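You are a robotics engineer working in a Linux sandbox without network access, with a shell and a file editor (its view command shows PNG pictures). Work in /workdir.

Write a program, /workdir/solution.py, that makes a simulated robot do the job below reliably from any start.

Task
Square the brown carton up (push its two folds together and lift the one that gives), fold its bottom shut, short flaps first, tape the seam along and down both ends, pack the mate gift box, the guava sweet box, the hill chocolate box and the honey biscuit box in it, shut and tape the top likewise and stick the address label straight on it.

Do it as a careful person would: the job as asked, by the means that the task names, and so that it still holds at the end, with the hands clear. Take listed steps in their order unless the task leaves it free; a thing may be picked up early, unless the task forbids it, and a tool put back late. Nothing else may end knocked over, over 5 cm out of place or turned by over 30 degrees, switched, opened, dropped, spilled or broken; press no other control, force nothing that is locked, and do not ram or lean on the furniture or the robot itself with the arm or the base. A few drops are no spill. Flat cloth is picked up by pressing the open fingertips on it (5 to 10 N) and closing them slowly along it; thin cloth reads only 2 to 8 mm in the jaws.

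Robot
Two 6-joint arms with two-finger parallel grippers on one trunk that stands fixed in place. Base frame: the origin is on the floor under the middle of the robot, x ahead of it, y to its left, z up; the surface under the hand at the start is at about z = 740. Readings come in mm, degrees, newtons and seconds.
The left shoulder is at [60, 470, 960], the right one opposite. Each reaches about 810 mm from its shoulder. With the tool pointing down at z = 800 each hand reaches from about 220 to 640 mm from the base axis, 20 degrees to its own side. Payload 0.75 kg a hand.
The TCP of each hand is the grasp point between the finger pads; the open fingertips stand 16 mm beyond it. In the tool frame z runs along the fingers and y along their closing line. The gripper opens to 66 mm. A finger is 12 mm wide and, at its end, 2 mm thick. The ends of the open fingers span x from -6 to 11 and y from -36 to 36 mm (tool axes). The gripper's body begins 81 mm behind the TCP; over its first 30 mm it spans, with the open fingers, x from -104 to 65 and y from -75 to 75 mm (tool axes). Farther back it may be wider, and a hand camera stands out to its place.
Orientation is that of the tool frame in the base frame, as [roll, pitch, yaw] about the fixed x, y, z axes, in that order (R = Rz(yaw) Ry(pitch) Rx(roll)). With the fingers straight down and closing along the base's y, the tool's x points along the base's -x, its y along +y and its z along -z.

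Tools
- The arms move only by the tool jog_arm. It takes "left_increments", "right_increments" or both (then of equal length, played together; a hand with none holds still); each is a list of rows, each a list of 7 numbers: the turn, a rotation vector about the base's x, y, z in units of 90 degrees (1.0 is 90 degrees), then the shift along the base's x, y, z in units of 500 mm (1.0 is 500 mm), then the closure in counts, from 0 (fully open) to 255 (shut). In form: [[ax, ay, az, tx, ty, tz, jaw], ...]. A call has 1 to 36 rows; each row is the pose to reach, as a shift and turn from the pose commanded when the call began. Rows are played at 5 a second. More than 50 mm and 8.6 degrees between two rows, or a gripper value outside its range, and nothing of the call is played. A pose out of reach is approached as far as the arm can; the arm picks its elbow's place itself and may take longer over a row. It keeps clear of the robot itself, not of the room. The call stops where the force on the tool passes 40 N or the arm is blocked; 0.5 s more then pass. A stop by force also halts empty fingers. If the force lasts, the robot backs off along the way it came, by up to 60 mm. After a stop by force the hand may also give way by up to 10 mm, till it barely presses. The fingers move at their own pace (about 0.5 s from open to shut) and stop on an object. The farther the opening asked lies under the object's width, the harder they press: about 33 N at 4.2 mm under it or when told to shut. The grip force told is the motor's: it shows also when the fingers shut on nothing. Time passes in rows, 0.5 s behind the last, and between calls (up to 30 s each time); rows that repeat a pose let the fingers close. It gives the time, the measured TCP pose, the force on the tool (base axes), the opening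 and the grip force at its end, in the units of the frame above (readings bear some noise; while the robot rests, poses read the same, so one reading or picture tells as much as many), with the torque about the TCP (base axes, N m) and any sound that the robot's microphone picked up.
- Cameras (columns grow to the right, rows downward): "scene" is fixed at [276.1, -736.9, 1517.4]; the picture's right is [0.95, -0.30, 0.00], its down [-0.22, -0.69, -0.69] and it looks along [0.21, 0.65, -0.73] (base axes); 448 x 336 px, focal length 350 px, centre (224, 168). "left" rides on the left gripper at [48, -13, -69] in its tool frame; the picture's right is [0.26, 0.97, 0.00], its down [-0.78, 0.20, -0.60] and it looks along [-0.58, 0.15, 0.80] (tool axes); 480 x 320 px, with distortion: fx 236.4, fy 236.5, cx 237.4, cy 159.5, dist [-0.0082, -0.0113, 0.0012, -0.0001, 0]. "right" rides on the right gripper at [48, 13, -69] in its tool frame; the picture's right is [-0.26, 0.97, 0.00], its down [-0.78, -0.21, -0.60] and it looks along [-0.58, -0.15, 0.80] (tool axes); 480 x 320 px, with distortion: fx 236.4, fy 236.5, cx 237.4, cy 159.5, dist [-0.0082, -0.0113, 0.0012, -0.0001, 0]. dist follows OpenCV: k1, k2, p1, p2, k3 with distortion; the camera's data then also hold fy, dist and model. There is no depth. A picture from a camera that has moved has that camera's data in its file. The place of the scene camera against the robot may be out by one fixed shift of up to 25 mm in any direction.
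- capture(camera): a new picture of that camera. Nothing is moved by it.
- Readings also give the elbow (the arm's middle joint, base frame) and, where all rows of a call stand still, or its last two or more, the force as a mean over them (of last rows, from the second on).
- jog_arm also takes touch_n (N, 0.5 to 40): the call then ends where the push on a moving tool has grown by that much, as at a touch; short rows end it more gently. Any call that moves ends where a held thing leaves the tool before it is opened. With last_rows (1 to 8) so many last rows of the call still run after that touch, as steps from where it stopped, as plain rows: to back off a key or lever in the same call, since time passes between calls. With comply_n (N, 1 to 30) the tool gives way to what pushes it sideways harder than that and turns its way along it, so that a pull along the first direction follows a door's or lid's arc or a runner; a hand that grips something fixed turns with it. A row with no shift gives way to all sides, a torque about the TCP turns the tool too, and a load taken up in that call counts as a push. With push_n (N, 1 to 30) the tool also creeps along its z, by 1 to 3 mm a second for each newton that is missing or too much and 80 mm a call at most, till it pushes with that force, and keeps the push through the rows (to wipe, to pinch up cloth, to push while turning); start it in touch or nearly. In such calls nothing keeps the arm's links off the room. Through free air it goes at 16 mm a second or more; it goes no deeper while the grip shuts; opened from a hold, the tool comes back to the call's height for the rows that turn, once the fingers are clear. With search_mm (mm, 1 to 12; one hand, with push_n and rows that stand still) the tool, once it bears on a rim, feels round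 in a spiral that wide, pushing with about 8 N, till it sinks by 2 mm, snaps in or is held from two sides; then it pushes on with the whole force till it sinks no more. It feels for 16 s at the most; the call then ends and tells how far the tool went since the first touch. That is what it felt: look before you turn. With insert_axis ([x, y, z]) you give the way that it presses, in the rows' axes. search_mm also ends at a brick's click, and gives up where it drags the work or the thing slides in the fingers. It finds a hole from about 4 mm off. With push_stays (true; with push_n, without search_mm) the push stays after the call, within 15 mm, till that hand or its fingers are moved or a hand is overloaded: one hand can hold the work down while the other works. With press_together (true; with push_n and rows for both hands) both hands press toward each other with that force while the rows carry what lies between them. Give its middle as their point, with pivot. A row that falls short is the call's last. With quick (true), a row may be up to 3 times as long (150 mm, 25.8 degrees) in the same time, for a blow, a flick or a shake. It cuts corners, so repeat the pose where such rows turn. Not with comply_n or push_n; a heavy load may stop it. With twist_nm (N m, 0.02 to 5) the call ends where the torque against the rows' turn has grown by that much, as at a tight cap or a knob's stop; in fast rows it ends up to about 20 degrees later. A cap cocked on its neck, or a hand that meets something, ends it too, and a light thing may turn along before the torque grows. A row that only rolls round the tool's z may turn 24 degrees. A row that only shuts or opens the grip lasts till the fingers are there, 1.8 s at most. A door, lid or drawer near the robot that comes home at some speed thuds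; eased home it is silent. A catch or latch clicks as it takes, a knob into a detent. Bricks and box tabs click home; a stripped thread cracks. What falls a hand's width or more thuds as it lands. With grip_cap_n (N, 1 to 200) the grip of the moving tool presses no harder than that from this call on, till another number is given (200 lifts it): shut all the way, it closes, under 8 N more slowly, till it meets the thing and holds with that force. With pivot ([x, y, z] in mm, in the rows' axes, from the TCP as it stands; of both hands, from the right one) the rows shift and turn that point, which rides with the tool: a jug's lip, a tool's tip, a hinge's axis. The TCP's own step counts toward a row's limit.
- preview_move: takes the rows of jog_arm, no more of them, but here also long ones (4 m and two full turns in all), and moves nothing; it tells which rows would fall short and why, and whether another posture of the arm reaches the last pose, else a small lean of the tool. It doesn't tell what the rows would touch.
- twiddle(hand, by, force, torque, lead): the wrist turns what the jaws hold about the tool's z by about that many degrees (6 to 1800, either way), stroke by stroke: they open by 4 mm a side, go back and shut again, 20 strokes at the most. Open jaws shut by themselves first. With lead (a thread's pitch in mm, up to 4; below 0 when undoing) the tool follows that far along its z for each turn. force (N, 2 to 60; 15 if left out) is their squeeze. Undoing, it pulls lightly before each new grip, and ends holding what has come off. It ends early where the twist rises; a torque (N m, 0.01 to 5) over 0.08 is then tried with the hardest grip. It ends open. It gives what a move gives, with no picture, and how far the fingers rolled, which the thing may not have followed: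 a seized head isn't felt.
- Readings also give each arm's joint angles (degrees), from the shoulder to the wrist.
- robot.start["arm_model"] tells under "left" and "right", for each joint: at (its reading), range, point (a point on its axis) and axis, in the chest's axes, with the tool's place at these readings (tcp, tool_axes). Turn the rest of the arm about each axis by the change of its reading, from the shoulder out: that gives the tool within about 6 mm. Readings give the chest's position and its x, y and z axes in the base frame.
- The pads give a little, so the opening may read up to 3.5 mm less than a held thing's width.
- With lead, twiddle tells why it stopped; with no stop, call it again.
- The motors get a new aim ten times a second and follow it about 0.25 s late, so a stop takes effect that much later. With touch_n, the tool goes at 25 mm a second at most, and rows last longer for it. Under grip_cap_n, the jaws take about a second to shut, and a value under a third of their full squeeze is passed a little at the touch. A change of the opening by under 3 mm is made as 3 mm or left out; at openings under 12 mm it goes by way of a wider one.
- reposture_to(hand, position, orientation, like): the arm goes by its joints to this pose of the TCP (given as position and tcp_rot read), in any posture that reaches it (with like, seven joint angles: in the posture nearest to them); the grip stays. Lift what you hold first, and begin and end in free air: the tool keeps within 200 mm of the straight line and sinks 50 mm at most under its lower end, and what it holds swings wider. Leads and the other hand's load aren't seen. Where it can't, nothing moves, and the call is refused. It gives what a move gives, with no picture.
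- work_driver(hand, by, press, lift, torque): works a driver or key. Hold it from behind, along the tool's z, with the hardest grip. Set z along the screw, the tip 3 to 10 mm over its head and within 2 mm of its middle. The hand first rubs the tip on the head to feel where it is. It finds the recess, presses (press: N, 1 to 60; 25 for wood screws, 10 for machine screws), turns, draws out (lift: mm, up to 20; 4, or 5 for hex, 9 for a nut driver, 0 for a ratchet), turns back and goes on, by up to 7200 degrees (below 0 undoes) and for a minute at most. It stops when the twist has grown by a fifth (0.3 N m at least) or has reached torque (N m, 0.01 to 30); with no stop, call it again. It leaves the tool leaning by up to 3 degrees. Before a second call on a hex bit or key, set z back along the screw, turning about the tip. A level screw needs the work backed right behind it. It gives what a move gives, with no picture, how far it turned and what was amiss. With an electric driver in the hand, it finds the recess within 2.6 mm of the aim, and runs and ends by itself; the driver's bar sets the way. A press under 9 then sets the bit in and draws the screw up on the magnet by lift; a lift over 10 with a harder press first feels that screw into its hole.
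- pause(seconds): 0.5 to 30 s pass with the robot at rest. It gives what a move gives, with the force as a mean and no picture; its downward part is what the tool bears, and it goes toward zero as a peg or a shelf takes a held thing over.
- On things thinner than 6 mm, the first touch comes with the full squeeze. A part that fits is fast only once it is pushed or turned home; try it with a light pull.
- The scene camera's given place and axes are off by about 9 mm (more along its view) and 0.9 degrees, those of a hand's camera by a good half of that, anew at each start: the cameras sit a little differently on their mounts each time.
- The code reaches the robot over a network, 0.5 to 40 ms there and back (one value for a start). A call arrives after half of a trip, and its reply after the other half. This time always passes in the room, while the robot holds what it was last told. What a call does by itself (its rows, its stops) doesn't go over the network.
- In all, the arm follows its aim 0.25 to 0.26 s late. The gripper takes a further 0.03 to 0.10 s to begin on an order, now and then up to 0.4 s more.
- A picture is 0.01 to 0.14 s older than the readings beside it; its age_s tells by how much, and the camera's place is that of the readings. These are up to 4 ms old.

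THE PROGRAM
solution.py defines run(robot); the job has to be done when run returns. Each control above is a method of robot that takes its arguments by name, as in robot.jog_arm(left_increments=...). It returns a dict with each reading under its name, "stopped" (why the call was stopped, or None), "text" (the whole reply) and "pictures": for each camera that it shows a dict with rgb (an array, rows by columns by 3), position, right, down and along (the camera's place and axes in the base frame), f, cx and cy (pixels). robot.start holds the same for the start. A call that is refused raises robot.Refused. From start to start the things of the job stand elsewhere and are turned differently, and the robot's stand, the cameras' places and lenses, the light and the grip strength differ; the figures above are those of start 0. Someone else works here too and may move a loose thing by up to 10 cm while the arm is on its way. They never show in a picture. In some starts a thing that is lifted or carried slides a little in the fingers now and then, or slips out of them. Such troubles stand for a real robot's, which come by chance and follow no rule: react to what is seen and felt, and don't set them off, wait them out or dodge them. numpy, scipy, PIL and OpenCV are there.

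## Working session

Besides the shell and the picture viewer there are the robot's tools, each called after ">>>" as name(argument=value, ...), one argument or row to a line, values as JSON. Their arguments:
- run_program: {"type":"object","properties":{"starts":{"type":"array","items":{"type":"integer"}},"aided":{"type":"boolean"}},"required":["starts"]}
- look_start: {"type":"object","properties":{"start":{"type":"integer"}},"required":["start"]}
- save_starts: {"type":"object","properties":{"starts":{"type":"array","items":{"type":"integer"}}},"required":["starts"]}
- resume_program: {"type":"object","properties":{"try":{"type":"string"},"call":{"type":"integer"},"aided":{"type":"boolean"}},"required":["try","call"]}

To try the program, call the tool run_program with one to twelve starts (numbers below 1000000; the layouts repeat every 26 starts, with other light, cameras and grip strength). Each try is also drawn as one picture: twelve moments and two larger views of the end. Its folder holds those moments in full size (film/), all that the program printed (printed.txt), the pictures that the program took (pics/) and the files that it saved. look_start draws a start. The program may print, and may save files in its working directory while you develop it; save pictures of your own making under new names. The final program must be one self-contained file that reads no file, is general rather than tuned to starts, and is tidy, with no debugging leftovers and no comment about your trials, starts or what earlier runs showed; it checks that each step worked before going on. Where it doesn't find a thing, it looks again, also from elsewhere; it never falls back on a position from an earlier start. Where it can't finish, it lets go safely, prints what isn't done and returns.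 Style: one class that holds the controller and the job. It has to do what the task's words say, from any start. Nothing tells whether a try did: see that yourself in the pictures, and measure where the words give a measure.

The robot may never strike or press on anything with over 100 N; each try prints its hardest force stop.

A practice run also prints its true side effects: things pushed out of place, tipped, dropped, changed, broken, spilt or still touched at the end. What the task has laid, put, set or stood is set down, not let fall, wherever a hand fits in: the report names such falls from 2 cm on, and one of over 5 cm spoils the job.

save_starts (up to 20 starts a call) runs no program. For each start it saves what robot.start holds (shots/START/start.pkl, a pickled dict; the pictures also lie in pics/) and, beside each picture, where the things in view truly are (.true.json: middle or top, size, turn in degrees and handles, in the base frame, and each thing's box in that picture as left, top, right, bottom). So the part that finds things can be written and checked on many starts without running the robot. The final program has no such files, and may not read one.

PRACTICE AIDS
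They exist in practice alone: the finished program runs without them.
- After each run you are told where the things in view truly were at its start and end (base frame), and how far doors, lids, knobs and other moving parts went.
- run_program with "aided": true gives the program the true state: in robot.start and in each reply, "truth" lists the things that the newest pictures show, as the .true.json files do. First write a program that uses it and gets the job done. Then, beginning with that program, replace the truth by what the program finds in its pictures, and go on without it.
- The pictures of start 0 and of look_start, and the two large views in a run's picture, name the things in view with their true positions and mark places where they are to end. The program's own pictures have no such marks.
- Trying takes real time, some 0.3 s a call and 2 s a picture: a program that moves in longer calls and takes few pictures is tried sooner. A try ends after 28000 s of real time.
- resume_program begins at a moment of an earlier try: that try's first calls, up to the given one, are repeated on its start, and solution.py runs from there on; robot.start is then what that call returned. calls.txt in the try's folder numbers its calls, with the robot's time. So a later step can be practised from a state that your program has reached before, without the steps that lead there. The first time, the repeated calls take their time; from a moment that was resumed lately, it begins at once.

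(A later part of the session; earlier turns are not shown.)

```bash
cd /workdir && cat src/e_open.py src/h_pack.py
```

```text
    # Opening the carton

    def overview(self):
        self.travel({h: [self.resting(h)] for h in HANDS})
        views = [self.look(h) for h in HANDS]
        self.see_boxes(views[:1])
        return views

    def find_card(self, views, shape, guesses, strides, spread):
        """Fits a model of the carton; looks again from higher up if the views do not bear it out."""
        for rise in (0, 50, 95):
            if rise:
                self.travel({h: [shifted(self.resting(h), vec(-.3, -SIDE[h] * .5, 1) * rise)] for h in HANDS})
                views = [self.look(h) for h in HANDS]
            best = None, .5
            for guess, share in itertools.product(guesses, (1, 0)):
                start = self.cover(views, lambda v: shape(*v), guess, np.multiply(strides, share))
                values, _, agree = self.fit(views, lambda v: [('card', shape(*v))], start, spread, (10, 6, 4) if share else (24, 14, 8, 4))
                best = max(best, (values, agree), key=lambda fit: fit[1])
                if agree > .7:
                    break
            if best[0] is not None:
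                return best[0]
        raise RuntimeError('the carton is not to be seen as it should be')

    def see_flat(self, views):
        """Finds the carton that lies flat or, after a try that failed, ajar."""
        if self.ajar:
            *place, self.ajar = self.find_card(views, tube_shape, [(*self.flat, self.ajar)], (8, 8, 2, 4), (30, 30, 10, 10))
        else:
            *place, _ = self.find_card(views, flat_shape, [(*self.flat, 0)], (8, 8, 2, 0), (30, 30, 10, 10))
        self.flat = vec(*place)

    def see_tube(self, views, guesses):
        self.tube = self.find_card(views, tube_shape, guesses, (8, 8, 2, 4), (30, 30, 10, 20))
        corners = tube_shape(*self.tube).reshape(-1, 3)
        self.obstacles['carton'] = block((*corners.mean(0)[:2], TABLE), self.tube[2],
                                         (np.ptp(corners @ heading(self.tube[2])), 275, np.ptp(corners[:, 2])))

    def at_fold(self, hand, point, yaw, opening=OPEN, lean=17):
        """A hand that leans away from the flat carton, with its lower fingertip at a point."""
        out = heading(yaw) * SIDE[hand]
        return tips_at(point, leaning(-heading(yaw + 90), (out, lean)), opening, -SIDE[hand])

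    def at_folds(self, x, y, yaw, heights=(TABLE, TABLE)):
        """Both hands with a fingertip just outside a fold."""
        return {LEFT: self.at_fold(LEFT, vec(x, y, heights[0]) - 14 * heading(yaw), yaw, 0, 42),
                RIGHT: self.at_fold(RIGHT, vec(x, y, heights[1]) + 424 * heading(yaw), yaw)}

    def flat_cost(self, x, y, yaw):
        """How ill a place of the flat carton suits the work on it."""
        fold, u, w = vec(x, y, TABLE + 5), heading(yaw), heading(yaw + 90)
        rim = np.array([fold + u * a + w * b + Z * max(z, -a) for a in range(-75, 421, 25) for b in range(-138, 139, 46) for z in (0, 70)])
        blocks = self.blocks('table', 'carton', *BOXES)
        gaps = [clearance(rim, blocks) - 14] + [clearance(self.body(*hand), blocks) - 8 for hand in self.at_folds(x, y, yaw).items()]
        gaps += [x - 355, 435 - x, y + 112, 3 * (8 - abs(yaw + 90))]
        return (abs(x - 395) + abs(y + 10) + abs(yaw + 90)) / 10 - 4 * sum(min(0, gap) for gap in gaps)

    def flat_spot(self, yaw):
        return vec(*min(itertools.product(range(360, 500, 7), range(-105, 56, 10), [yaw]), key=lambda s: self.flat_cost(*s)))

    def on_flat(self, hand, place, distance, lean):
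        """Shut fingers on the flat carton, at a distance from its left fold, leaning toward their shoulder."""
        point = vec(*place[:2], TABLE + 12) + heading(place[2]) * distance
        return tips_at(point, leaning(-X, (unit((SHOULDER[hand] - point) * (1, 1, 0)), lean)), 0)

    def drag_flat(self, holds, spot):
        """Slides the flat carton with a press that goes by each arm's reach, as it is stiffer near its shoulder."""
        def pose(hand, share, shift):
            return shifted(self.on_flat(hand, self.flat + (spot - self.flat) * share, *holds[hand]), shift)

        rise = 60 + 2 * HALF_WIDTH * sin(self.ajar)
        self.travel({LEFT: [self.resting(LEFT)]} | {h: [pose(h, 0, rise * Z)] for h in holds})
        self.move({h: [pose(h, 0, 5 * Z)] for h in holds}, step=20, hold=1)
        self.feel_down(holds)
        press = {h: vec(-6, 0, self.tips(h)[2] - TABLE - 12 - norm((self.tips(h) - SHOULDER[h])[:2]) / 68) for h in holds}
        self.move({h: [pose(h, k, press[h]) for k in (0, .35, .7, 1.06)] for h in holds}, step=18, swing=4, hold=1)
        self.move({h: [shifted(self.pose(h), rise * Z, 0)] for h in holds})
        self.flat = spot

    def place_flat(self):
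        """Brings the flat carton to where both hands reach its folds freely; only two hands can turn it."""
        for attempt in range(8):
            self.see_flat(self.overview())
            spot = self.flat_spot(-90)
            lean = next((a for a in range(10, 45, 3) if all(leeway(LEFT, shifted(self.on_flat(LEFT, place, 45, a), up * Z)) > 3
                                                            for place in (self.flat, spot) for up in (0, 70))), None)
            spot = spot if lean else self.flat_spot(self.flat[2])
            in_place = (self.flat_cost(*self.flat) < self.flat_cost(*spot) + 12 + 6 * attempt
                        or norm((spot - self.flat) * (1, 1, 3)) < 14 + 4 * attempt)
            self.keep_free = self.body(LEFT, self.at_folds(*(self.flat if in_place else spot))[LEFT])
            if self.make_room():
                continue
            if in_place:
                return
            self.drag_flat({LEFT: (45, lean), RIGHT: (245, 10)} if lean else {RIGHT: (205, 0)}, spot)

    def pinch_folds(self, lift):
        """Sets a fingertip of each hand against a fold. Returns the carton's right foot, or None if that fails.

        The folds only give if they are pushed on the line between the two sheets, `lift` over the table."""
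        def poses(*heights):
            return {h: [self.at_folds(*self.flat, z)[h] for z in heights] for h in HANDS}

        self.travel(poses((TABLE + 75,) * 2))
        before = self.flat
        self.see_flat([self.look(h) for h in HANDS])
        u = heading(self.flat[2])
        if abs((self.flat - before)[:2] @ u[:2]) > 11 or norm(self.flat - before) > 35:
            return None
        self.move(poses((TABLE + 22,) * 2, (TABLE + 4,) * 2), step=18)
        self.feel_down(HANDS)
        floor = vec(*(self.tips(h, -SIDE[h])[2] for h in HANDS))
        if floor.max() < TABLE + 20:
            self.move(poses(floor + (-4, lift)))
            self.settle([RIGHT], 1.5, 3)
            for push in (40, 10, 8, 8):
                self.go(RIGHT, shifted(self.goal[RIGHT], -push * u), step=10)
                if self.lag(RIGHT) @ -u > 12:
                    return vec(*self.tips(RIGHT, -1)[:2], floor[1] + 4) - 2 * HALF_WIDTH * u
        self.move({h: [shifted(self.pose(h), 70 * Z)] for h in HANDS})
        return None

    def on_wall(self, foot, *arc, opening=OPEN, on_top=False):
        """The right hand round the carton's right foot, through (angle, push, press, lean).

        Its outer fingertip follows the fold; with `on_top`, its inner one follows the upper wall."""
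        u = heading(self.flat[2])
        foot = foot + on_top * (4 * Z - 46 * u)
        return [tips_at(foot + 2 * HALF_WIDTH * (u * cos(angle) + Z * sin(angle)) - push * u - press * Z,
                        leaning(np.cross(u, Z), (u, lean)), opening, 1 if on_top else -1) for angle, push, press, lean in arc]

    def swing_wall(self, foot, *arc, opening=OPEN, on_top=False, **options):
        return self.go(RIGHT, *self.on_wall(foot, *arc, opening=opening, on_top=on_top), **options)

    def raise_fold(self, foot):
        """Lifts the right fold, pushes till it gives and takes the walls upright. Returns the right foot, or None."""
        u, stop, span = heading(self.flat[2]), self.tips(LEFT), norm(self.tips(RIGHT, -1) - self.tips(LEFT))
        self.swing_wall(foot, (2, 16, 0, 17), (9, 18, 0, 17), step=8)
        for push in (36, 48):
            stopped = self.swing_wall(foot, *((a, p, 0, 17) for a, p in ((9, push), (9, push), (10, push), (19, 30), (29, 22))), step=8, hold=1)
            if norm(self.tips(RIGHT, -1) - self.tips(LEFT)) < span - 7 and self.lag(RIGHT) @ -u > 5:
                self.swing_wall(foot, *((a, 10 - a / 10, 3, 17) for a in (36, 46, 56, 66, 76, 85)), opening=46, step=14)
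                if norm(self.lag(RIGHT)) < 30:
                    return foot + ((self.tips(LEFT) - stop) @ u) * u
                break
            if stopped or self.lag(RIGHT) @ -u < 5:
                break
        self.swing_wall(foot, (28, -8, 0, 17), (2, -26, 0, 17), (2, -40, -80, 17), step=20)
        self.go(LEFT, shifted(self.goal[LEFT], 70 * Z - 30 * u))
        return None

    def raise_again(self):
        """Takes the walls of a carton that stands ajar upright, against the left hand. Returns the right foot."""
        u = heading(self.flat[2])
        foot = vec(*self.flat[:2], TABLE + 3) + 2 * HALF_LENGTH * u
        over, down = (self.at_folds(*self.flat, (z, z))[LEFT] for z in (TABLE + 75, TABLE + 6))
        self.travel({LEFT: [over], RIGHT: self.on_wall(foot, (self.ajar, -24, -60, 17))})
        self.move({LEFT: [down], RIGHT: self.on_wall(foot, (self.ajar, -24, 10, 17))}, step=18)
        self.feel_down([LEFT])
        foot += ((self.tips(LEFT) - foot) @ u + 2 * HALF_LENGTH + 3) * u
        self.swing_wall(foot, *((a, 4, 10, 17) for a in np.linspace(self.ajar, 85, 7)), step=12)
        self.swing_wall(foot, (85, 4, 10, 17), opening=46)
        return foot

    def bend_walls(self, foot):
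        """Takes the upright walls well over, as they spring back.

        First the inner fingertip holds the upper wall, so that the outer one can get behind the right wall.
        Its press also keeps the carton from sliding once the left hand has made way."""
        u = heading(self.flat[2])
        self.swing_wall(foot, (86, 2, 5, 8), (87, 2, 12, 1), (88, 2, 17, -6), opening=46, on_top=True, step=10, hold=1)
        press = 17 + np.clip(13 + self.lag(RIGHT)[2], -5, 7)
        self.swing_wall(foot, (89, 2, press, -4), (91, 2, press, 6), (94, 2, press, 18), on_top=True, step=10)
        self.go(LEFT, shifted(self.goal[LEFT], 60 * Z - 45 * u), shifted(self.goal[LEFT], 190 * Z - 150 * u), step=40)
        self.swing_wall(foot, *((a, 4, press - up, 18) for a, up in ((101, 0), (110, 3), (119, 6), (127, 8), (135, 9), (135, 9))), on_top=True, step=15)
        self.obstacles['carton'] = block((*(foot - 90 * u)[:2], TABLE), self.flat[2], (320, 275, 172))
        self.swing_wall(foot, *((a, 0, press - up, 18) for a, up in ((122, 13), (108, 15), (94, 17), (80, 21), (68, 39), (68, 99))), on_top=True, step=20)

    def square_up(self):
        for lift in (10, 8, 12, 10, 7, 10):
            self.place_flat()
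            foot = self.raise_again() if self.ajar else self.pinch_folds(lift)
            foot = foot if foot is None or self.ajar else self.raise_fold(foot)
            if foot is None:
                continue
            self.bend_walls(foot)
            left_foot = foot - 2 * HALF_LENGTH * heading(self.flat[2])
            self.see_tube(self.overview(), [(*left_foot[:2], self.flat[2], angle) for angle in (70, 35, 3)])
            if self.tube[3] > 55:
                return
            del self.obstacles['carton']
            self.flat, self.ajar = self.tube[:3], self.tube[3] * (self.tube[3] > 10)
        raise RuntimeError('the carton does not open')

    def hanging(self, hinge, yaw, tip, opening=0):
        """The right hand on the long flap by which the opened carton is tipped upright."""
        axis, side, out = (turn(Z * yaw) @ turn(Y * tip)).T
        way = axis * cos(20) + side * sin(20)
        return hinge - 64 * axis - 10 * side, axes(way, np.cross(way, out)), opening

    def stand_up(self):
        """Takes the opened carton by its upper bottom flap and stands it bottom up."""
        for _ in range(3):
            x, y, yaw, angle = self.tube
            u, yaw = heading(yaw), yaw + 90
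            wall = 2 * HALF_WIDTH * (u * cos(angle) + Z * sin(angle))
            hinge = vec(x, y, TABLE + 3) + HALF_LENGTH * u + wall - WALL / 2 * heading(yaw)
            self.travel({RIGHT: [backed(self.hanging(hinge + up * Z, yaw, 12, OPEN), 52) for up in (110, -12)]}, step=60)
            self.go(RIGHT, self.hanging(hinge - 6 * Z, yaw, 7, OPEN), step=20)
            self.go(RIGHT, self.hanging(hinge - 2 * Z, yaw, 4), hold=4)
            if self.holds(RIGHT, 4, 2.2):
                break
            self.go(RIGHT, *(backed(self.hanging(hinge + up * Z, yaw, 12, OPEN), 52) for up in (-12, 110)))
            self.see_tube(self.overview(), [self.tube])
        else:
            raise RuntimeError('the flap is not to be gripped')
        to_middle = HALF_WIDTH * vec(-sin(angle), cos(angle), 0)
        start, end = vec(440, -135, 990) + to_middle, vec(*BOTTOM_SPOT[:2], 975)
        way = [self.hanging(vec(x, hinge[1] + (-135 - hinge[1]) * tip / 90, z), yaw * (1 - tip / 90), tip)
               for x, z, tip in ((hinge[0] - 5, 960, 10), (365, 1000, 35), (400, 1000, 65), (440, 990, 90))]
        for share in np.linspace(.125, 1, 8):
            yaw = (BOTTOM_SPOT[2] - 180) * share
            way.append(self.hanging(start + (end - start) * share - turn(Z * yaw) @ to_middle, yaw, 90))
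        self.go(RIGHT, *way, shifted(way[-1], -30 * Z), step=24, swing=7.5, hold=3)
        self.settle([RIGHT], tries=1)
        self.go(RIGHT, shifted(way[-1], -51 * Z), step=8, hold=1)
        self.grip([RIGHT], 40)
        self.go(RIGHT, backed(self.goal[RIGHT], 70))
        self.note_carton(TABLE + 2 * FLAP + WALL - 86, (*BOTTOM_SPOT, angle - 90, 0, 0, 0, 0))
        self.see_carton(self.overview())


    # Turning the carton over and packing it

    def at_walls(self, *way, gap=0, squeeze=0):
        """Both hands' fingertips at the long walls, through (place, height, roll, lean)."""
        ways = {h: [] for h in HANDS}
        for hand, ((x, y, yaw), z, roll, lean) in itertools.product(HANDS, way):
            out, up = -SIDE[hand] * heading(yaw), turn(heading(yaw) * roll) @ Z
            point = vec(x, y, z) + (HALF_WIDTH + 3 + 6 * abs(sin(lean)) + gap) * out
            ways[hand].append(pressing(hand, tips_at(point, axes(-out * cos(lean) - up * sin(lean), up), OPEN), -squeeze * out))
        return ways

    def carry(self, *way):
        """Squeezes the carton between both hands, takes it along a way and lets go.

        The fingertips only hold while they stand square to the walls."""
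        self.move(self.at_walls(way[0], gap=16), step=25)
        self.move(self.at_walls(way[0], squeeze=3), step=12)
        for stage in way:
            stop = self.move(self.at_walls(stage, squeeze=17), step=15, swing=7)
            if stop or norm(self.tips(LEFT) - self.tips(RIGHT)) < 2 * HALF_WIDTH - 15:
                raise RuntimeError('the carton has slipped')
        self.move(self.at_walls(way[-1], gap=16), step=12)

    def turn_over(self):
        """Rolls the carton onto its end and on onto its taped bottom."""
        if self.make_room():
            self.see_carton(self.overview())

        def spot(place, ahead):
            return place + vec(*heading(place[2] - 90)[:2], 0) * ahead

        start, end = self.carton.place, vec(*TURN_SPOT)
        turned = spot(vec(*start[:2], end[2]), -20)
        self.travel(self.at_walls((spot(start, -20), 945, 0, 30), gap=45))
        self.carry((spot(start, -20), 908, 0, 30), (turned, 908, 0, 30), (turned, 905, 0, 4), (spot(end, -20), 905, 0, 4))
        self.carry((spot(end, 20), 905, 0, 4), (spot(end, 20), 935, 0, 2), (spot(end, 45), 972, -30, 0),
                   (spot(end, 15), 968, -60, 0), (end, 930, -90, 0), (end, 882, -90, 0))
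        place = self.spot_near(PACK_SPOT)
        start, end = spot(end, 54), spot(place, -14)
        landing = vec(end[0], *TURN_SPOT[1:])
        self.carry((start, 884, -90, 0), (start, 915, -100, 0), (start, 925, -135, 0), (landing, 890, -180, -4),
                   (landing, 842, -180, -8), (landing, 822, -180, -20), (landing, 824, -180, -30), (end, 824, -180, -30))
        self.move(self.at_walls((end, 900, -180, -34), gap=70))
        self.note_carton(TABLE + WALL + 3, (*place, 0, 0, 0, 0, 0))
        self.see_carton(self.overview())

    def in_carton(self, name, end, height, tilt=0):
        """The left hand with a box whose underside is at a height over its stack's place."""
        middle, along, _ = self.frame()
        distance, lean, offset = STACKS[name]
        box = box_at(self.boxes[name].size, *(middle + distance * along)[:2], yaw_of(along), height)
        position, tool, _ = self.box_grip(box, 1, lean, offset)
        return position, turn(along * tilt) @ tool, 0

    def pack_box(self, name):
        """Tries to set a box on its stack in the carton; returns whether it lies there."""
        ends = self.packing_ends(name, self.boxes[name])
        if not ends:
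            if not (self.park(name, False) or self.drag_box(name)):
                raise RuntimeError(f'the {name} is out of reach')
            return False
        end = min(ends, key=lambda e: abs(wrap(yaw_of(heading(self.boxes[name].yaw) * e) - 175)))
        if not self.take_box(LEFT, name, end, *STACKS[name][1:]):
            return False
        height = TABLE + 7 + sum(self.boxes[n].size[2] for n in self.packed if STACKS[n] == STACKS[name])
        over = self.carton.rim + FLAP + 20
        tilt = next((a for a in (0, 6, 12) if leeway(LEFT, self.in_carton(name, 1, over, a)) > 4), 18)
        if not self.carried(LEFT, name, self.travel({LEFT: [raised(self.goal[LEFT]), self.in_carton(name, 1, over, tilt)]}, step=55, swing=14)):
            return False
        self.go(LEFT, self.in_carton(name, 1, over - 70, tilt / 2), self.in_carton(name, 1, over - 110), step=22)
        self.settle([LEFT])
        self.go(LEFT, self.in_carton(name, 1, height - 3), step=14, hold=1)
        if self.lag(LEFT)[2] < -20:
            raise RuntimeError(f'the {name} does not go into the carton')
        self.put_box(LEFT)
        self.go(LEFT, *(shifted(self.in_carton(name, 1, z, a), 0, OPEN) for z, a in ((over - 110, 0), (over - 70, tilt / 2), (over, tilt))))
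        return True

    def pack(self):
        for name in BOXES:
            if not any(self.pack_box(name) for _ in range(6)):
                raise RuntimeError(f'the {name} is not to be packed')
            self.packed.append(name)
        self.see_carton(self.overview())
```

```bash
cd /workdir && cat src/g_tape.py src/i_label.py src/z_tail.py
```

```text
    # Taping

    def on_handle(self, place, up, opening):
        """The right hand on the handle of the gun that lies at a place, as it holds it to tape."""
        return on_gun(HANDLE, *place) + up * Z, turn(Z * place[2]) @ turn(Y * -36) @ turn(X * 180), opening

    def on_butt(self, place, end, up, opening, ahead=0, lean=0):
        """The right hand from above on the end of the handle, with its camera toward the gun's nose or (-1) away."""
        way = heading(place[2])
        return on_gun(BUTT, *place) + up * Z + ahead * way, leaning(end * way, (-way, lean)), opening

    def rolling(self, distance, up, tilt, aside=0):
        """The right hand with the gun's roller at a place by the seam, and its handle raised by `tilt`."""
        middle, along, across = self.frame()
        frame = np.column_stack([-along * cos(tilt) - Z * sin(tilt), Z * cos(tilt) - along * sin(tilt), -across])
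        roller = middle + distance * along + (aside + self.gun_aside) * across + (up + 2) * Z
        return roller + frame @ (GUN_GRIP - ROLLER), frame @ GUN_SAG, 0

    def gun_margin(self, place):
        """Above zero if the hand can take the gun at a place as it must, and its wrist stays bent the usual way."""
        poses = [self.on_handle(place, up, 56) for up in (0, 42, 95, 170)]
        q = np.array([inverse(RIGHT, p) for p in poses])
        return min(10 * place[3] - 1, q[:, 3].min(), q[:, 4].min() - 8, 152 - q[:, 5].max(), min(leeway(RIGHT, p) for p in poses) - 8,
                   clearance(hull(56) @ poses[0][1].T + poses[0][0], self.blocks('table', 'gun')) / 2)

    def gun_spot(self):
        """The place nearest to the gun's own where the hand takes it well."""
        changes = sorted(itertools.product(range(-40, 101, 10), range(-60, 61, 10), range(-30, 61, 5)), key=lambda c: norm(vec(*c) * (1, 1, 2)))
        spots = (vec(*(self.gun_home[:3] + change), 1) for change in changes)
        return next((spot for spot in spots if self.gun_margin(spot) > 5), self.gun_home)

    def see_gun(self, closely):
        """Finds the gun; returns whether it lies as it was thought to."""
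        before = self.gun
        if closely:
            self.travel({RIGHT: [self.on_handle(before, 140, OPEN)]})
        if not (closely and self.seek_gun([self.look(RIGHT)], np.linalg.norm(self.cells[..., :2] - before[:2], axis=2) < 240)):
            self.search(RIGHT, 'tape gun', lambda views: self.seek_gun(views, self.cells[..., 1] < 0), before)
        return norm(self.gun[:2] - before[:2]) < 25 and abs(wrap(self.gun[2] - before[2])) < 12 and self.gun[3] == before[3]

    def move_gun(self, spot):
        """Slides the gun to a spot; from afar, or from its wrong side, it is lifted till it hangs and laid down there."""
        place, hang = self.gun, self.gun[3] < 0 or norm(self.gun[:2] - spot[:2]) > 130

        def way(end):
            if not hang:
                return [self.on_butt(place + wrap(spot - place) * k, end, 3, 0) for k in np.linspace(0, 1, 6)]
            laying = (290, 150, 0), (275, 150, 35), (238, 150, 35), (195, 30, 35), (168, 0, 30), (80, 0, 12), (5, 0, 0)
            return [self.on_butt(place, end, 290, 0)] + [self.on_butt(spot, end * place[3], up, 0, *rest) for up, *rest in laying]

        end = max((1, -1), key=lambda e: min(min(leeway(RIGHT, p), clearance(self.body(RIGHT, p), self.blocks('table', 'gun')))
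                                             for p in [self.on_butt(place, e, 0, OPEN)] + way(e)) + e)
        self.travel({RIGHT: [self.on_butt(place, end, 70, OPEN)]})
        self.go(RIGHT, self.on_butt(place, end, 0, OPEN), step=15)
        self.settle([RIGHT], tries=1)
        self.grip([RIGHT], 0, grip_cap_n=14 if hang else 200)
        poses = way(end)
        if self.holds(RIGHT, 23, 3):
            del self.obstacles['gun']
            self.load[RIGHT] = vec(0, 0, 260) + BOX_POINTS * 90 if hang else np.zeros((1, 3))
            if hang and self.has_gun(self.go(RIGHT, poses.pop(0), step=15, hold=3)):
                self.grip([RIGHT], 0, grip_cap_n=200)
                self.has_gun(self.travel({RIGHT: [poses.pop(0)]}, step=30, swing=8))
            if self.has_gun():
                self.go(RIGHT, *poses, step=10, swing=4, hold=1)
            self.load[RIGHT] = np.zeros((0, 3))
            self.note_gun(spot)
        self.grip([RIGHT], OPEN, grip_cap_n=200)
        self.go(RIGHT, shifted(self.goal[RIGHT], 80 * Z))

    def lift_gun(self):
        """Lifts the gun, at first with a light grip, so that it sags as far as it ever will."""
        def pose(up, opening):
            return self.on_handle(self.gun, up, opening)

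        self.go(RIGHT, pose(42, 56))
        self.settle([RIGHT])
        self.go(RIGHT, pose(0, 56), step=15)
        self.settle([RIGHT], tries=1)
        self.grip([RIGHT], 0, grip_cap_n=20)
        lifted = self.holds(RIGHT, 23, 3) and not self.go(RIGHT, *(pose(up, 0) for up in (10, 22, 36, 52, 70, 95, 120, 145, 170)))
        self.grip([RIGHT], 0, grip_cap_n=200)
        if lifted and self.holds(RIGHT, 23, 3):
            self.load[RIGHT] = (GUN_HULL - GUN_GRIP) @ GUN_SAG
            del self.obstacles['gun']
        elif self.holds(RIGHT, 23, 3):
            self.go(RIGHT, pose(0, 0), pose(0, 56), pose(60, 56), step=15)
        else:
            self.go(RIGHT, shifted(self.goal[RIGHT], 0, 56), pose(170, 56))
        return self.has_gun()

    def take_gun(self):
        for _ in range(12):
            handy = self.gun_margin(self.gun) > 0
            if not self.see_gun(handy):
                continue
            if self.gun_home is None:
                self.gun_home = self.gun
            if not handy:
                self.move_gun(self.gun_spot())
            elif self.lift_gun():
                return
        raise RuntimeError('the tape gun is not to be gripped')

    def has_gun(self, stop=None):
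        if stop == 'slip' or not self.holds(RIGHT, 25, 8):
            self.load[RIGHT] = np.zeros((0, 3))
        return len(self.load[RIGHT]) > 0

    def bring_gun(self, pose, left):
        """Carries the gun to pose(), and the left hand to left(); if it has slipped out, it is picked up again."""
        for _ in range(4):
            if not self.has_gun():
                self.gun = vec(*(self.pose(RIGHT)[0] + self.pose(RIGHT)[1] @ GUN_SAG.T @ -GUN_GRIP)[:2], 0, 0)
                self.go(RIGHT, shifted(self.goal[RIGHT], 50 * Z, OPEN))
                self.see_carton(self.overview())
                self.take_gun()
            if self.has_gun(self.travel({RIGHT: [pose()], LEFT: [left()]}, step=36, swing=9)):
                return
        raise RuntimeError('the tape gun keeps slipping out')

    def put_gun(self):
        spot = self.gun_spot()
        for _ in range(3):
            self.bring_gun(lambda: self.on_handle(spot, 130, 0), lambda: self.resting(LEFT))
            if self.has_gun(self.go(RIGHT, self.on_handle(spot, 75, 0))):
                break
        self.go(RIGHT, self.on_handle(spot, 0, 0), step=12, hold=1)
        self.load[RIGHT] = np.zeros((0, 3))
        self.grip([RIGHT], 56)
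        self.go(RIGHT, self.on_handle(spot, 110, 56), step=28)
        self.note_gun(spot)
        if norm((spot - self.gun_home) * (1, 1, 1.6, 0)) > 32:
            self.move_gun(self.gun_home)

    def astride(self, up):
        """The left hand with a fingertip on each long flap; it is rolled a little, against the give of its wrist."""
        middle, along, _ = self.frame()
        return tips_at(middle + 62 * along + (up + 2) * Z, turn(along * 2) @ leaning(-along, (along, 38)), OPEN)

    def beside_seam(self, up):
        """The left hand with both fingertips on the back flap, clear of the tape."""
        middle, along, across = self.frame()
        return tips_at(middle + 20 * along + 70 * across + (up + 2) * Z, leaning(across, (across, 45)), 56)

    def along_seam(self):
        """The left hand where its camera looks along the seam."""
        middle, along, across = self.frame()
        return watching(LEFT, middle + 225 * along + 20 * across + 185 * Z, middle - 45 * along + 10 * Z)

    def sight_gun(self, flaps):
        """Notes how far aside the gun has to be aimed for its roller to be on the seam."""
        view, c, (position, tool, _) = self.look(LEFT), self.carton, self.pose(RIGHT)
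        frame = tool @ GUN_SAG.T
        roller = position + frame @ (ROLLER - GUN_GRIP)
        place, _, carton_agrees = self.fit([view], lambda v: [('card', carton_shape(c.rim, *v, 0, *flaps))],
                                           c.place, (12, 12, 4), (20, 12, 6, 4))
        miss, _, gun_agrees = self.fit([view], lambda v: [('orange', tape_shape(roller + frame @ v[:3], frame @ turn(Y * v[3])))],
                                       (0, 0, 0, 0), (6, 6, 20, 3), (28, 16, 8, 4))
        if min(carton_agrees, gun_agrees) > .3:
            middle, _, across = self.frame(place)
            aside = (roller + frame @ miss[:3] - middle) @ across
            c.place[2] = (c.place[2] + place[2]) / 2
            middle, _, across = self.frame()
            self.gun_aside = (roller - middle) @ across - aside

    def roll(self, *way, step=10, **options):
        """Takes the gun through places as `rolling` has them; returns the sounds that it made."""
        self.heard = ''
        if self.has_gun():
            self.has_gun(self.go(RIGHT, *(self.rolling(*place) for place in way), step=step, swing=4, **options))
        return self.heard

    def start_tape(self, low):
        """Presses the roller on the far end till the tape is heard to run off. Returns where it is aimed, or None."""
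        self.roll((-166, 20, 82), (-162, -10, 90), step=30)
        sighted = self.gun_aside
        for aim, aside in (-88, 0), (-82, 16), (-82, -16), (-72, 0):
            self.gun_aside = sighted + aside
            self.roll((-157, low, 95), step=30)
            self.roll((aim, low, 100, 10), hold=1)
            if 'rip' in self.roll((aim, low + 27, 100, 10), step=7):
                return aim
            self.roll((-157, low + 27, 92), step=25)
        self.roll((-160, 0, 88), (-168, 45, 74), step=25)
        return None

    def roll_along(self, aim):
        """Rolls over the far edge, higher if it catches there, and along the seam till the roller drops over the near edge.

        Returns where that was, and how much lower than usual the gun had to be aimed."""
        along, slack = self.frame()[1], np.clip(28 - self.now['right_finger_force'], 0, 9)
        self.roll((aim, 0, 100, 10), (aim - 8, 12, 98, 8), (aim - 8, 21, 96, 5), (aim - 8, 8, 90, 0), (-62, 4, 66, -4), step=8)
        for up in 16, 26, 36:
            if self.lag(RIGHT) @ along > 14:
                self.roll((-74, up, 68, -4), (-62, up, 66, -4), (-62, 4, 66, -4), step=8)
        self.go(LEFT, self.astride(15), shifted(self.astride(35), 45 * along), self.along_seam(), step=45, swing=8.4, hold=1)
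        self.sight_gun((90, 90, 90, 90))
        self.go(LEFT, shifted(self.beside_seam(60), 110 * along), self.beside_seam(35), step=45, swing=8.4)
        self.go(LEFT, self.beside_seam(-14), step=14)
        self.roll((-30, 2, 60), (40, -2 - slack / 2, 52), (90, -5 - slack, 40), (112, -5 - slack, 34), step=14)
        levels = [self.lag(RIGHT)[2]]
        for edge in range(122, 175, 7):
            self.roll((edge, -5 - slack, 32), step=7)
            levels.append(self.lag(RIGHT)[2])
            if levels[-1] > max(levels[0] + 5, 5.5) or levels[-2] > levels[0] + 5:
                break
        return edge, np.clip(-2 - levels[0] - slack, 0, 10)

    def end_tape(self, tab, edge, lower):
        """Rolls down the near end, and raises the handle till the blade cuts. Returns whether it was heard to."""
        low = 26 - tab - lower
        self.roll((edge, -lower, 26), (edge - 4, 2 - lower, 22), (114, -1 - lower, 22), (105, -5 - lower, 22), (105, low, 22), step=7)
        cut = any('snap' in self.roll((105, low, tilt - 20), (108, low, tilt - 10), (120, low, tilt - 4), (140, low, tilt), step=7)
                  for tilt in (56, 66))
        self.roll((165, -20, 58), (175, 10, 58), (175, 70, 58), (175, 70, 58, -100), step=25)
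        return cut

    def lay_tape(self, tab):
        """Rolls tape up the far end, along the seam and down the near end, while the left hand holds the carton.

        Tape only takes where the roller bears hard on the card, so the roller is aimed well into the carton;
        the jaws and the joints give. Returns whether a strip was laid and cut."""
        self.gun_aside = 0
        self.bring_gun(lambda: self.rolling(-168, 45, 74), self.along_seam)
        self.sight_gun(self.carton.flaps)
        self.travel({LEFT: [self.astride(75)]})
        self.go(LEFT, self.astride(40), self.astride(-14), step=15)
        aim = self.start_tape(15 - tab) if self.tips(LEFT)[2] < self.carton.rim + 20 else None
        laid = aim is not None and self.end_tape(tab, *self.roll_along(aim))
        self.go(LEFT, shifted(self.goal[LEFT], 65 * Z))
        return laid

    def taped(self, view, start, end):
        """The share of a line that is orange in a view: as red as the card beside it, but less blue."""
        points = np.linspace(start, end, 20) + vec(10, -10, -58, 58)[:, None, None] * self.frame()[2]
        shades = np.log(sample(view.rgb, self.project(view, points)) + 8)
        red, _, blue = (shades[:2] - np.median(np.vstack(shades[2:]), 0)).T
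        return ((red > -.3) & (red - blue > .14)).any(1).mean()

    def tape_seen(self):
        """Whether the strip is seen to come along the seam and to go down the near end; farther off it glares."""
        middle, along, across = self.frame()
        self.travel({LEFT: [watching(LEFT, middle + 235 * along + 150 * across + 190 * Z, middle + 50 * along)]})
        view, c = self.look(LEFT), self.carton
        place = self.fit([view], lambda v: [('card', carton_shape(c.rim, *v, 0, 90, 90, 90, 90))], c.place, (10, 10, 3), (14, 10, 6, 4))[0]
        middle, along, _ = self.frame(place)
        end = middle + (HALF_LENGTH + 2) * along
        shares = self.taped(view, middle + 20 * along + 2 * Z, middle + 112 * along + 2 * Z), self.taped(view, end - 12 * Z, end - 34 * Z)
        return min(shares) > .72

    def tape(self, spot, tab):
        self.gun_home = None
        for _ in range(4):
            self.take_gun()
            taped = self.lay_tape(tab) and self.tape_seen()
            self.put_gun()
            self.see_carton(self.overview(), (90, 90, 90, 90), self.carton.flaps)
            if taped:
                return
            self.push_back(spot)
        raise RuntimeError('the tape does not lie all along the seam')

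    # The label

    def at_label(self, middle, yaw, slant, opening, back=0):
        """The left jaws on the free end of a level label, which they come at from the side by `slant`."""
        way = heading(yaw - slant)
        point = middle - 45 * heading(yaw) + 18 * heading(yaw + 90) - back * way
        return tips_at(point, axes(way * cos(20) - Z * sin(20), np.cross(way, Z)), opening)

    def on_top(self, distance, up, opening):
        """The right fingertips on the label."""
        middle, along, across = self.frame()
        return tips_at(middle + distance * along + 40 * across + (up + 2) * Z, leaning(-Z, (-across, 29)), opening)

    def take_label(self):
        """Peels the label off its feeder; returns the slant at which it is held."""
        self.search(LEFT, 'label', self.seek_label, vec(600, 100, TABLE) if self.label is None else self.label)
        middle, yaw = vec(*self.label[:2], TABLE + LABEL_HEIGHT), self.label[2]
        slant = next((a for a in (55, 62, 70, 78) if leeway(LEFT, self.at_label(middle, yaw, a, 0), True) > 6), 55)
        self.repose(LEFT, self.at_label(middle + 60 * Z, yaw, slant, 32, 70), True)
        self.go(LEFT, self.at_label(middle, yaw, slant, 32, 45))
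        self.settle([LEFT], 1.5)
        for _ in range(3):
            self.go(LEFT, self.at_label(middle, yaw, slant, 32), step=12)
            self.settle([LEFT], 1.5, 1)
            self.grip([LEFT], 0)
            if self.read(LEFT)[2] < 2.5:
                break
            self.grip([LEFT], 32)  # the jaws have caught the feeder's lip as well
            middle = middle - 4 * heading(yaw)
        self.go(LEFT, *(self.at_label(middle - back * heading(yaw) + up * Z, yaw, slant, 0)
                        for back, up in ((10, 20), (20, 50), (40, 90), (80, 160))), step=12)
        return slant

    def see_label(self, views, middle, yaw, droop):
        """How far the label's middle and yaw are from those given; None if it is not seen near them."""
        guess = vec(*(middle - LABEL[0] / 2 * heading(yaw)), yaw, droop)
        values, _, agree = self.fit(views, lambda v: [('white', label_shape(*v))], guess, (15, 15, 2, 10, 1 + droop / 5), (16, 10, 6, 4))
        shift = values[:3] + LABEL[0] / 2 * heading(values[3]) - middle
        return (shift * (1, 1, 0), values[3] - yaw) if agree > .35 else None

    def stick_label(self):
        """Lays the label on the back flap, its hanging end first, and smooths it down by spreading the right fingers."""
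        def over(distance, up, opening=0, back=0):
            return self.at_label(spot + distance * along + up * Z, yaw, slant, opening, back)

        middle, along, across = self.frame()
        spot, yaw = middle + 42 * across + 2 * Z, yaw_of(-along)
        for _ in range(3):
            slant = self.take_label()
            self.move({LEFT: [over(-12, 150), over(-12, 95)],
                       RIGHT: [self.resting(RIGHT), watching(RIGHT, middle - 110 * across + 330 * Z, spot + 60 * Z)]})
            self.settle([LEFT], 1.5)
            if miss := self.see_label([self.look(RIGHT)], spot - 12 * along + 95 * Z, yaw, 58):
                break
            self.go(LEFT, over(-12, 150, OPEN, 60))
        else:
            raise RuntimeError('the label does not come off its feeder')
        spot, yaw = spot - miss[0] * (norm(miss[0]) > 7), yaw - miss[1] * (abs(miss[1]) > 3)
        self.go(LEFT, over(-10, 45), over(0, 12), step=9)
        self.travel({RIGHT: [self.on_top(-24, 70, 4)]})
        self.go(RIGHT, self.on_top(-24, 20, 4), self.on_top(-24, -5, 4), step=14)
        self.go(RIGHT, self.on_top(-24, -5, 60), hold=2)
        self.go(LEFT, over(0, 12, 14), over(0, 12, 14, 40), step=8)
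        self.go(LEFT, over(0, 70, 14, 110))
        self.go(RIGHT, self.on_top(-24, 15, 60), self.on_top(0, 15, 4), self.on_top(22, 15, 4), self.on_top(22, -5, 4), step=14, hold=1)
        self.go(RIGHT, self.on_top(22, -5, 60), hold=2)
        self.go(RIGHT, self.on_top(22, 80, 60))
        self.repose(LEFT, self.resting(LEFT), False)
        views = self.overview()
        self.see_carton(views)
        middle, along, across = self.frame()
        miss = self.see_label(views, middle + 42 * across + 2 * Z, yaw_of(-along), 0)
        if not miss or abs(miss[1]) > 8:
            raise RuntimeError('the label does not lie straight on the carton')

    # The whole job

    def steps(self):
        def shut(side, spot, tab):
            return [(f'fold the short {side} flaps', lambda: self.fold_short_flaps(self.spot_near(spot))),
                    (f'fold the long {side} flaps', lambda: self.fold_long_flaps(self.spot_near(spot))),
                    (f'tape the {side}', lambda: self.tape(self.spot_near(spot), tab))]

        return [('find the things', self.survey), ('make room', self.make_room), ('square the carton up', self.square_up),
                ('stand it up', self.stand_up), *shut('bottom', BOTTOM_SPOT, 60), ('turn it over', self.turn_over),
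                ('pack the boxes', self.pack), *shut('top', TOP_SPOT, 47), ('stick the label on', self.stick_label)]

    def let_go(self):
        """Sets down what the hands hold, and draws them back."""
        if self.gun_home is not None and self.has_gun():
            self.put_gun()
        for hand in HANDS:
            if len(self.load[hand]):
                position, tool, _ = self.pose(hand)
                self.go(hand, shifted(self.goal[hand], (TABLE - (self.load[hand] @ tool.T + position)[:, 2].min()) * Z), step=10, touch_n=12)
        self.grip(HANDS, OPEN)
        self.move({h: [shifted(backed(self.pose(h), 50), 60 * Z, OPEN)] for h in HANDS})

    def run(self):
        steps = self.steps()
        for k, (_, step) in enumerate(steps):
            try:
                step()
            except (RuntimeError, self.robot.Refused) as trouble:
                print(f'Stopped: {trouble}. Not done: ' + ', '.join(name for name, _ in steps[k:]) + '.')
                with contextlib.suppress(RuntimeError, self.robot.Refused):
                    self.let_go()
                return
        print('The carton is packed, taped and labelled.')


def run(robot):
    CartonJob(robot).run()
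```

```bash
cd /workdir && cat devrun.py && cat mock.py | head -80
```

```text
"""development wrapper: logging, checkpoints, resume"""
import sys,os,time,pickle,glob,traceback,re
sys.path.insert(0,'/workdir')
import numpy as np, cv2
import job
from job import *
np.set_printoptions(precision=1,suppress=True,linewidth=220)
LOG=open('log.txt','w'); REC=open('rec.pkl','wb')
def log(*a): print(*a,file=LOG,flush=True)
def say(*a): print(*a); log(*a)
class Link:
    more=None
    def __init__(s,robot,n=0): s.r=robot; s.start=robot.start; s.Refused=robot.Refused; s.n=n; s.truth={}; s.wall={}; s.fresh={}; s.note(robot.start)
    def note(s,r):
        s.fresh={t['name']:t for t in r.get('truth') or []}; s.truth.update(s.fresh)
    def __getattr__(s,name):
        def call(**kw):
            t=time.time(); r=getattr(s.r,name)(**kw); s.n+=1; s.wall[name]=s.wall.get(name,0)+time.time()-t; s.note(r); return r
        return call
    def brief(s):
        f=s.fresh; out=[]
        for k in ('brown carton','brown carton back wall'):
            if k in f: out.append('%s %s %s %s'%(k[13:] or 'front',f[k]['centre'],f[k].get('yaw',''),f[k].get('tilt','')))
        out+=['%s %.0f'%(''.join(w[0] for w in n.split()[2:]),t['now']) for n,t in sorted(f.items()) if 'now' in t]
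        if s.more: out+=['%s %s %s %s'%(k.split()[0],f[k]['centre'],f[k].get('yaw',''),f[k].get('tilt','')) for k in f if re.search(s.more,k)]
        return ' '.join(out)
def where():
    return '>'.join('%s:%d'%(f.name,f.lineno) for f in traceback.extract_stack() if f.filename.endswith('job.py') and f.name not in('go','move','grip','send','run'))[-60:]
class Dev(CartonJob):
    watch=()
    def send(self,rows,**o):
        r=super().send(rows,**o); w=where()
        extra=[l for l in self.now['text'].split('\n') if not l.startswith(('left_','right_','chest','time_s','left joints','right joints','stops so far','truth'))]
        log('#%d t%.0f %s rows %d'%(self.robot.n,self.now['time_s'],w,max(map(len,rows.values()))),*['| %s tips %s lag %s F %s w %.1f q %s'%(h[0],self.tips(h),self.lag(h),self.force(h),self.read(h)[2],self.joints(h).round().astype(int)) for h in rows],[e[:150] for e in extra] or '')
        if any(re.search(k,w) for k in self.watch): self.peek()
        elif self.robot.fresh and not w.startswith(('survey','make_room')): log('      T',self.robot.brief(),self.gunlog())
        for h in rows: pickle.dump((h,self.robot.n,self.command[h],self.joints(h),self.now[h+'_force'],self.now[h+'_moment'],r),REC); REC.flush()
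        return r
    def peek(self,cam='scene'):
        P=self.robot.capture(camera=cam)['pictures'][cam]; cv2.imwrite('p%03d.png'%self.robot.n,P['rgb'][...,::-1]); log('      P%d'%self.robot.n,self.robot.brief(),self.gunlog())
    def gunlog(self):
        T=self.robot.truth; g=self.robot.fresh.get('red tape gun')
        if not g or not len(self.load[RIGHT]) or self.gun_home is None or self.carton is None: return ''
        F=self.pose(RIGHT)[1]@GUN_SAG.T; o=self.pose(RIGHT)[0]-F@GUN_GRIP; gy=F[:,1]; gc=vec(*g['centre'])
        for _ in range(4): gx=unit(gc-vec(*g['handles'][0])-17*gy); gy=unit(gy-gx*(gx@gy))
        b=heading(self.carton.place[2]+wrap(T['brown carton']['yaw']+90-self.carton.place[2],180)); a=np.cross(Z,b); c=(vec(*T['brown carton']['centre'])+vec(*T['brown carton back wall']['centre']))/2; c[2]=self.carton.rim+2
        B=np.array([a,b,Z]); tilt=lambda x:yaw_of((-x@a,-x[2]))
        return 'roller %s tilt %.0f skew %s read %s %.0f'%(B@(gc+141.5*gx-50.5*gy-c),tilt(gx),57.3*(B@np.cross(gx,gy))[::2],B@(o+F@ROLLER-c),tilt(F[:,0]))
    def taped(self,view,a,b):
        r=super().taped(view,a,b); log('   taped %.2f'%r,view.n); return r
    def sight_gun(self,f):
        super().sight_gun(f); log('   sighted: aim aside %.0f'%self.gun_aside)
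    def roll(self,*a,**k):
        r=super().roll(*a,**k)
        if self.gunwatch or 'red tape gun' not in self.robot.fresh: self.peek('right')
        log('      M %.2f w %.1f ff %.0f'%(vec(*self.now['right_moment'])@self.frame()[2],self.read(RIGHT)[2],self.now['right_finger_force'])); return r
    gunwatch=False
    def tape(self,spot,tab):
        try: super().tape(spot,tab)
        finally:
            if not len(self.load[RIGHT]):
                m,a,b=self.frame(); self.travel({RIGHT:[watching(RIGHT,m-215*a-190*b+130*Z,m-90*a-20*Z)]}); self.peek('right'); os.rename('p%03d.png'%self.robot.n,'far%d.png'%tab); self.travel({RIGHT:[self.resting(RIGHT)]})
    def view_of(self,hand,shot,joints,pose):
        pickle.dump(dict(hand=hand,shot=shot,joints=joints,pose=pose,truth=self.robot.fresh,fault=self.fault,tint=dict(self.table_tint)),open('v%03d.pkl'%self.robot.n,'wb'))
        v=super().view_of(hand,shot,joints,pose); v.n=self.robot.n; log('#%d look'%v.n,hand,where(),self.robot.brief()); return v
    def fit(self,views,model,guess,*a,**k):
        r=super().fit(views,model,guess,*a,**k); log('   fit',where(),vec(*guess),'->',r[0],'sd',r[1],'agree %.2f'%r[2])
        for v in views:
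            if not hasattr(v,'im'): v.im=cv2.resize(np.uint8(v.rgb[...,::-1]),None,fx=1.5,fy=1.5)
            if len(views)>2 and (len(guess)<7 and k.get('calibrate') or len(guess)==4): continue
            for c,F in model(r[0]): cv2.polylines(v.im,[np.int32(np.clip(q*1.5+.25,-3000,3000)*8) for q in self.project(v,F)],True,(255,255,0) if r[2]>.6 else (255,0,255),1,cv2.LINE_AA,3)
            cv2.imwrite('f%03d.png'%v.n,v.im)
        return r
def startno(): return int(os.getcwd().split('start')[-1])
def main(robot,src=None,first=0,last=99,watch=(),cls=Dev,extra=None,skip=()):
    """src: run whose checkpoint before step `first` is taken up"""
    link=Link(robot); j=cls(link); j.watch=watch
    if src is not None:
        n,state=pickle.load(open(glob.glob('/workdir/runs/%03d_start%d/ck%02d.pkl'%(src,startno(),first))[0],'rb')); j.__dict__.update(state); link.n=n; j.watch=watch
        if len(j.gun)==3: j.gun=np.r_[j.gun,1]; j.obstacles['stand']=block((0,0,0),0,(376,1230,833))
    t0=time.time(); steps=j.steps()
    def check(k):
        pickle.dump((link.n,{a:b for a,b in j.__dict__.items() if a!='robot'}|{'now':{a:b for a,b in j.now.items() if a not in('pictures','truth')}}),open('ck%02d.pkl'%k,'wb'))
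    try:
        for k in range(first,min(last+1,len(steps))):
            if k in skip: continue
            check(k); link.more={1:'box',2:'box',8:'box',12:'address'}.get(k); say('== step %d %s: call %d, sim %.0f, wall %.0f'%(k,steps[k][0],link.n,j.now['time_s'],time.time()-t0)); steps[k][1]()
        check(k+1); say('== end: call %d, sim %.0f, wall %.0f'%(link.n,j.now['time_s'],time.time()-t0),{a:round(b) for a,b in link.wall.items()})
        if extra: extra(j)
    except Exception as e:
        say('FAILED at call',link.n,traceback.format_exc()[-700:]); j.peek()
    return j
def middle(robot,src,step,n,cls=Dev,watch=()):
    """state of checkpoint `step`, but the arms as they are now"""
    link=Link(robot,n); j=cls(link)
    state=pickle.load(open(glob.glob('/workdir/runs/%03d_start%d/ck%02d.pkl'%(src,startno(),step))[0],'rb'))[1]
    j.__dict__.update({k:v for k,v in state.items() if k not in('now','goal','lead','aim','command','drift','owed','unsure','load')}); j.watch=watch
    if len(j.gun)==3: j.gun=np.r_[j.gun,1]; j.obstacles['stand']=block((0,0,0),0,(376,1230,833))
    for h in HANDS: j.take_up(h,j.command[h])
    j.unsure=set(HANDS)
    return j
def guarded(j,f):
    try: f(); say('== done: call',j.robot.n)
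    except Exception: say('FAILED at call',j.robot.n,traceback.format_exc()[-700:]); j.peek()
"""kinematic dry run of job.py: python3 mock.py START..."""
import sys,pickle,json,traceback,time
sys.path.insert(0,'/workdir')
from job import *
import job
np.set_printoptions(precision=0,suppress=True,linewidth=200)
def where(): return '>'.join('%s:%d'%(f.name,f.lineno) for f in traceback.extract_stack() if f.filename.endswith('job.py') and f.name not in('go','move','grip','send','run','<lambda>','<genexpr>'))[-70:]
def truth(s):
    T={}
    for k in (s,):
        for c in ['scene','left','right']:
            for t in json.load(open(f'/workdir/shots/{k}/pics/000_{c}.true.json'))['things']: T[t['name']]=t
    return T
from scipy.spatial import cKDTree
def _box(x,y,d): return np.array(list(itertools.product(*[np.linspace(a,b,2+int((b-a)/9)) for a,b in (x,y,d)])))
_fix=np.vstack([_box((-22,22),(-78,78),(90,121)),_box((-125,-22),(-25,25),(109,156)),_box((42,65),(-22,22),(83,110)),_box((-30,30),(-30,30),(121,240))])
def dense(pose):
    F=[(x*(6+.4*min(d,57)),sd*(pose[2]/2+y*(2+.5*min(d,57))),d) for d in range(0,80,8) for x in (-1,0,1) for y in (0,1) for sd in (-1,1)]
    return (np.vstack([F,_fix])*(1,1,-1)+Z*16)@pose[1].T+pose[0]
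def hands(a,b):
    A,B=dense(a),dense(b); d,i=cKDTree(A).query(B); k=d.argmin(); return d[k]-20,'left part',(A[i[k]]-a[0])@a[1],'right part',(B[k]-b[0])@b[1],'left at',a[0]
class Rob:
    class Refused(Exception): pass
    def __init__(s,n):
        s.start=pickle.load(open(f'/workdir/shots/{n}/start.pkl','rb')); s.r={k:v for k,v in s.start.items() if k!='pictures'}; s.t=0; s.calls=0; s.pics=0; s.j=None; s.seen=set()
        s.cmd={h:(vec(*s.r[h+'_position'])+Z*8,np.diag([-1.,1,-1]),66) for h in HANDS}
    def warn(s,kind,*a):
        w=where()
        if '_gun:' in w and kind in('right gun','right table'): return
        if 'drag_flat' in w and 'table' in kind or kind=='hands' and a[0]>-4: return
        if (w,kind) not in s.seen: s.seen.add((w,kind)); print('  ',w,kind,*a)
    def put(s,h,pose,q):
        p=nudged(h,pose,q,sag(q)); s.cmd[h]=pose
        s.r[h+'_position']=p[0]; s.r[h+'_tcp_rot']=Rotation.from_matrix(p[1]).as_euler('xyz',degrees=True); s.r[h+'_grip_width']=pose[2]; s.r[h+'_joint angles']=np.insert(q,2,0)
    def out(s): s.calls+=1; return dict(s.r,stopped=None,text="heard: rip, snap",time_s=s.t)
    def jog_arm(s,**kw):
        c0=dict(s.cmd); hs=[h for h in HANDS if h+'_increments' in kw]; n=len(kw[hs[0]+'_increments']); worst={}
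        for k in range(n):
            for h in hs:
                w=np.array(kw[h+'_increments'][k]); pose=(c0[h][0]+w[3:6]*500,turn(w[:3]*90)@c0[h][1],66*(1-w[6]/255)); f=3 if kw.get('quick') else 1
                assert steps(s.cmd[h],pose,50*f,8.6*f)<=1,'row too long'
                q0=np.delete(s.r[h+'_joint angles'],2); fl=min((False,True),key=lambda f:np.abs(inverse(h,pose,f)-q0).sum()); q=inverse(h,pose,fl)
                def note(kind,v,*a):
                    if v<0 and v<worst.get(kind,(0,))[0]: worst[kind]=(round(v),)+a
                note(h+' reach',leeway(h,pose,fl)-1.5,pose[0],q); note(h+' jump',60-np.abs(q-q0).max(),q0,q)
                s.put(h,pose,q); P=s.j.body(h,pose)
                for name,b in s.j.obstacles.items():
                    if name=='table': note(h+' table',clearance(P[8:],[b])+6,pose[0])
                    elif 'take_box' in where() and 'box' in name: pass
                    elif name!='carton' or kw.get('quick'): note(h+' '+name,clearance(P,[b])+(0 if name!='carton' else 6),pose[0])
            if norm(s.cmd[LEFT][0]-s.cmd[RIGHT][0])<400: note('hands',*hands(s.cmd[LEFT],s.cmd[RIGHT]))
        for k,v in worst.items(): s.warn(k,*v)
        s.t+=n*.2+.5; return s.out()
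    def reposture_to(s,hand,position,orientation,like):
        pose=(vec(*position),Rotation.from_euler('xyz',orientation,degrees=True).as_matrix(),s.cmd[hand][2]); q=np.delete(like,2)
        if leeway(hand,pose,q[4]<0)<2: s.warn('repost reach',q)
        s.put(hand,pose,q); s.t+=4; return s.out()
    def pause(s,seconds): s.t+=seconds; return s.out()
import os; RETRY=os.environ.get('RETRY')
class Dry(CartonJob):
    def look(self,hand): self.robot.pics+=1; return SimpleNamespace(hand=hand)
    def holds(self,*a): return True
    def lag(self,hand): return Z*9*((self.goal[RIGHT][0]-self.rolling(135,-5,32)[0])@self.frame()[1]>0) if 'roll_along' in where() else -heading(self.flat[2])*20 if ('pinch_folds' in where() or 'raise_fold' in where()) and 'settle' not in where() else np.zeros(3)
    def tips(self,hand,side=0):
        p=super().tips(hand,side)
        if 'turn_over' in where(): p=p-SIDE[hand]*Y*50
        if 'drag_flat' in where(): p[2]=TABLE+12
        if 'raise_fold' in where() and hand==RIGHT: p=p+heading(self.flat[2])*18
        if 'pinch_folds' in where(): p[2]=max(p[2],TABLE); p=p+heading(self.flat[2])*18*(hand==RIGHT and p[2]>744)
        return p
    def cover(self,views,shape,guess,strides): return vec(*guess)
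    def fit(self,views,model,guess,spread,*a,**k): return vec(*guess),np.zeros(len(guess)),1
    def seek_box(self,name,views,*a): return self.boxes.get(name)
    def taped(self,*a): return 1
    tries=0
    def see_carton(self,views,*flaps):
        if RETRY and len(flaps)==4:
            self.tries+=1; k=self.tries%4; flaps=[flaps[k]]
            if k==1: self.carton.place+=vec(*eval(RETRY))
        super().see_carton(views,*flaps)
```

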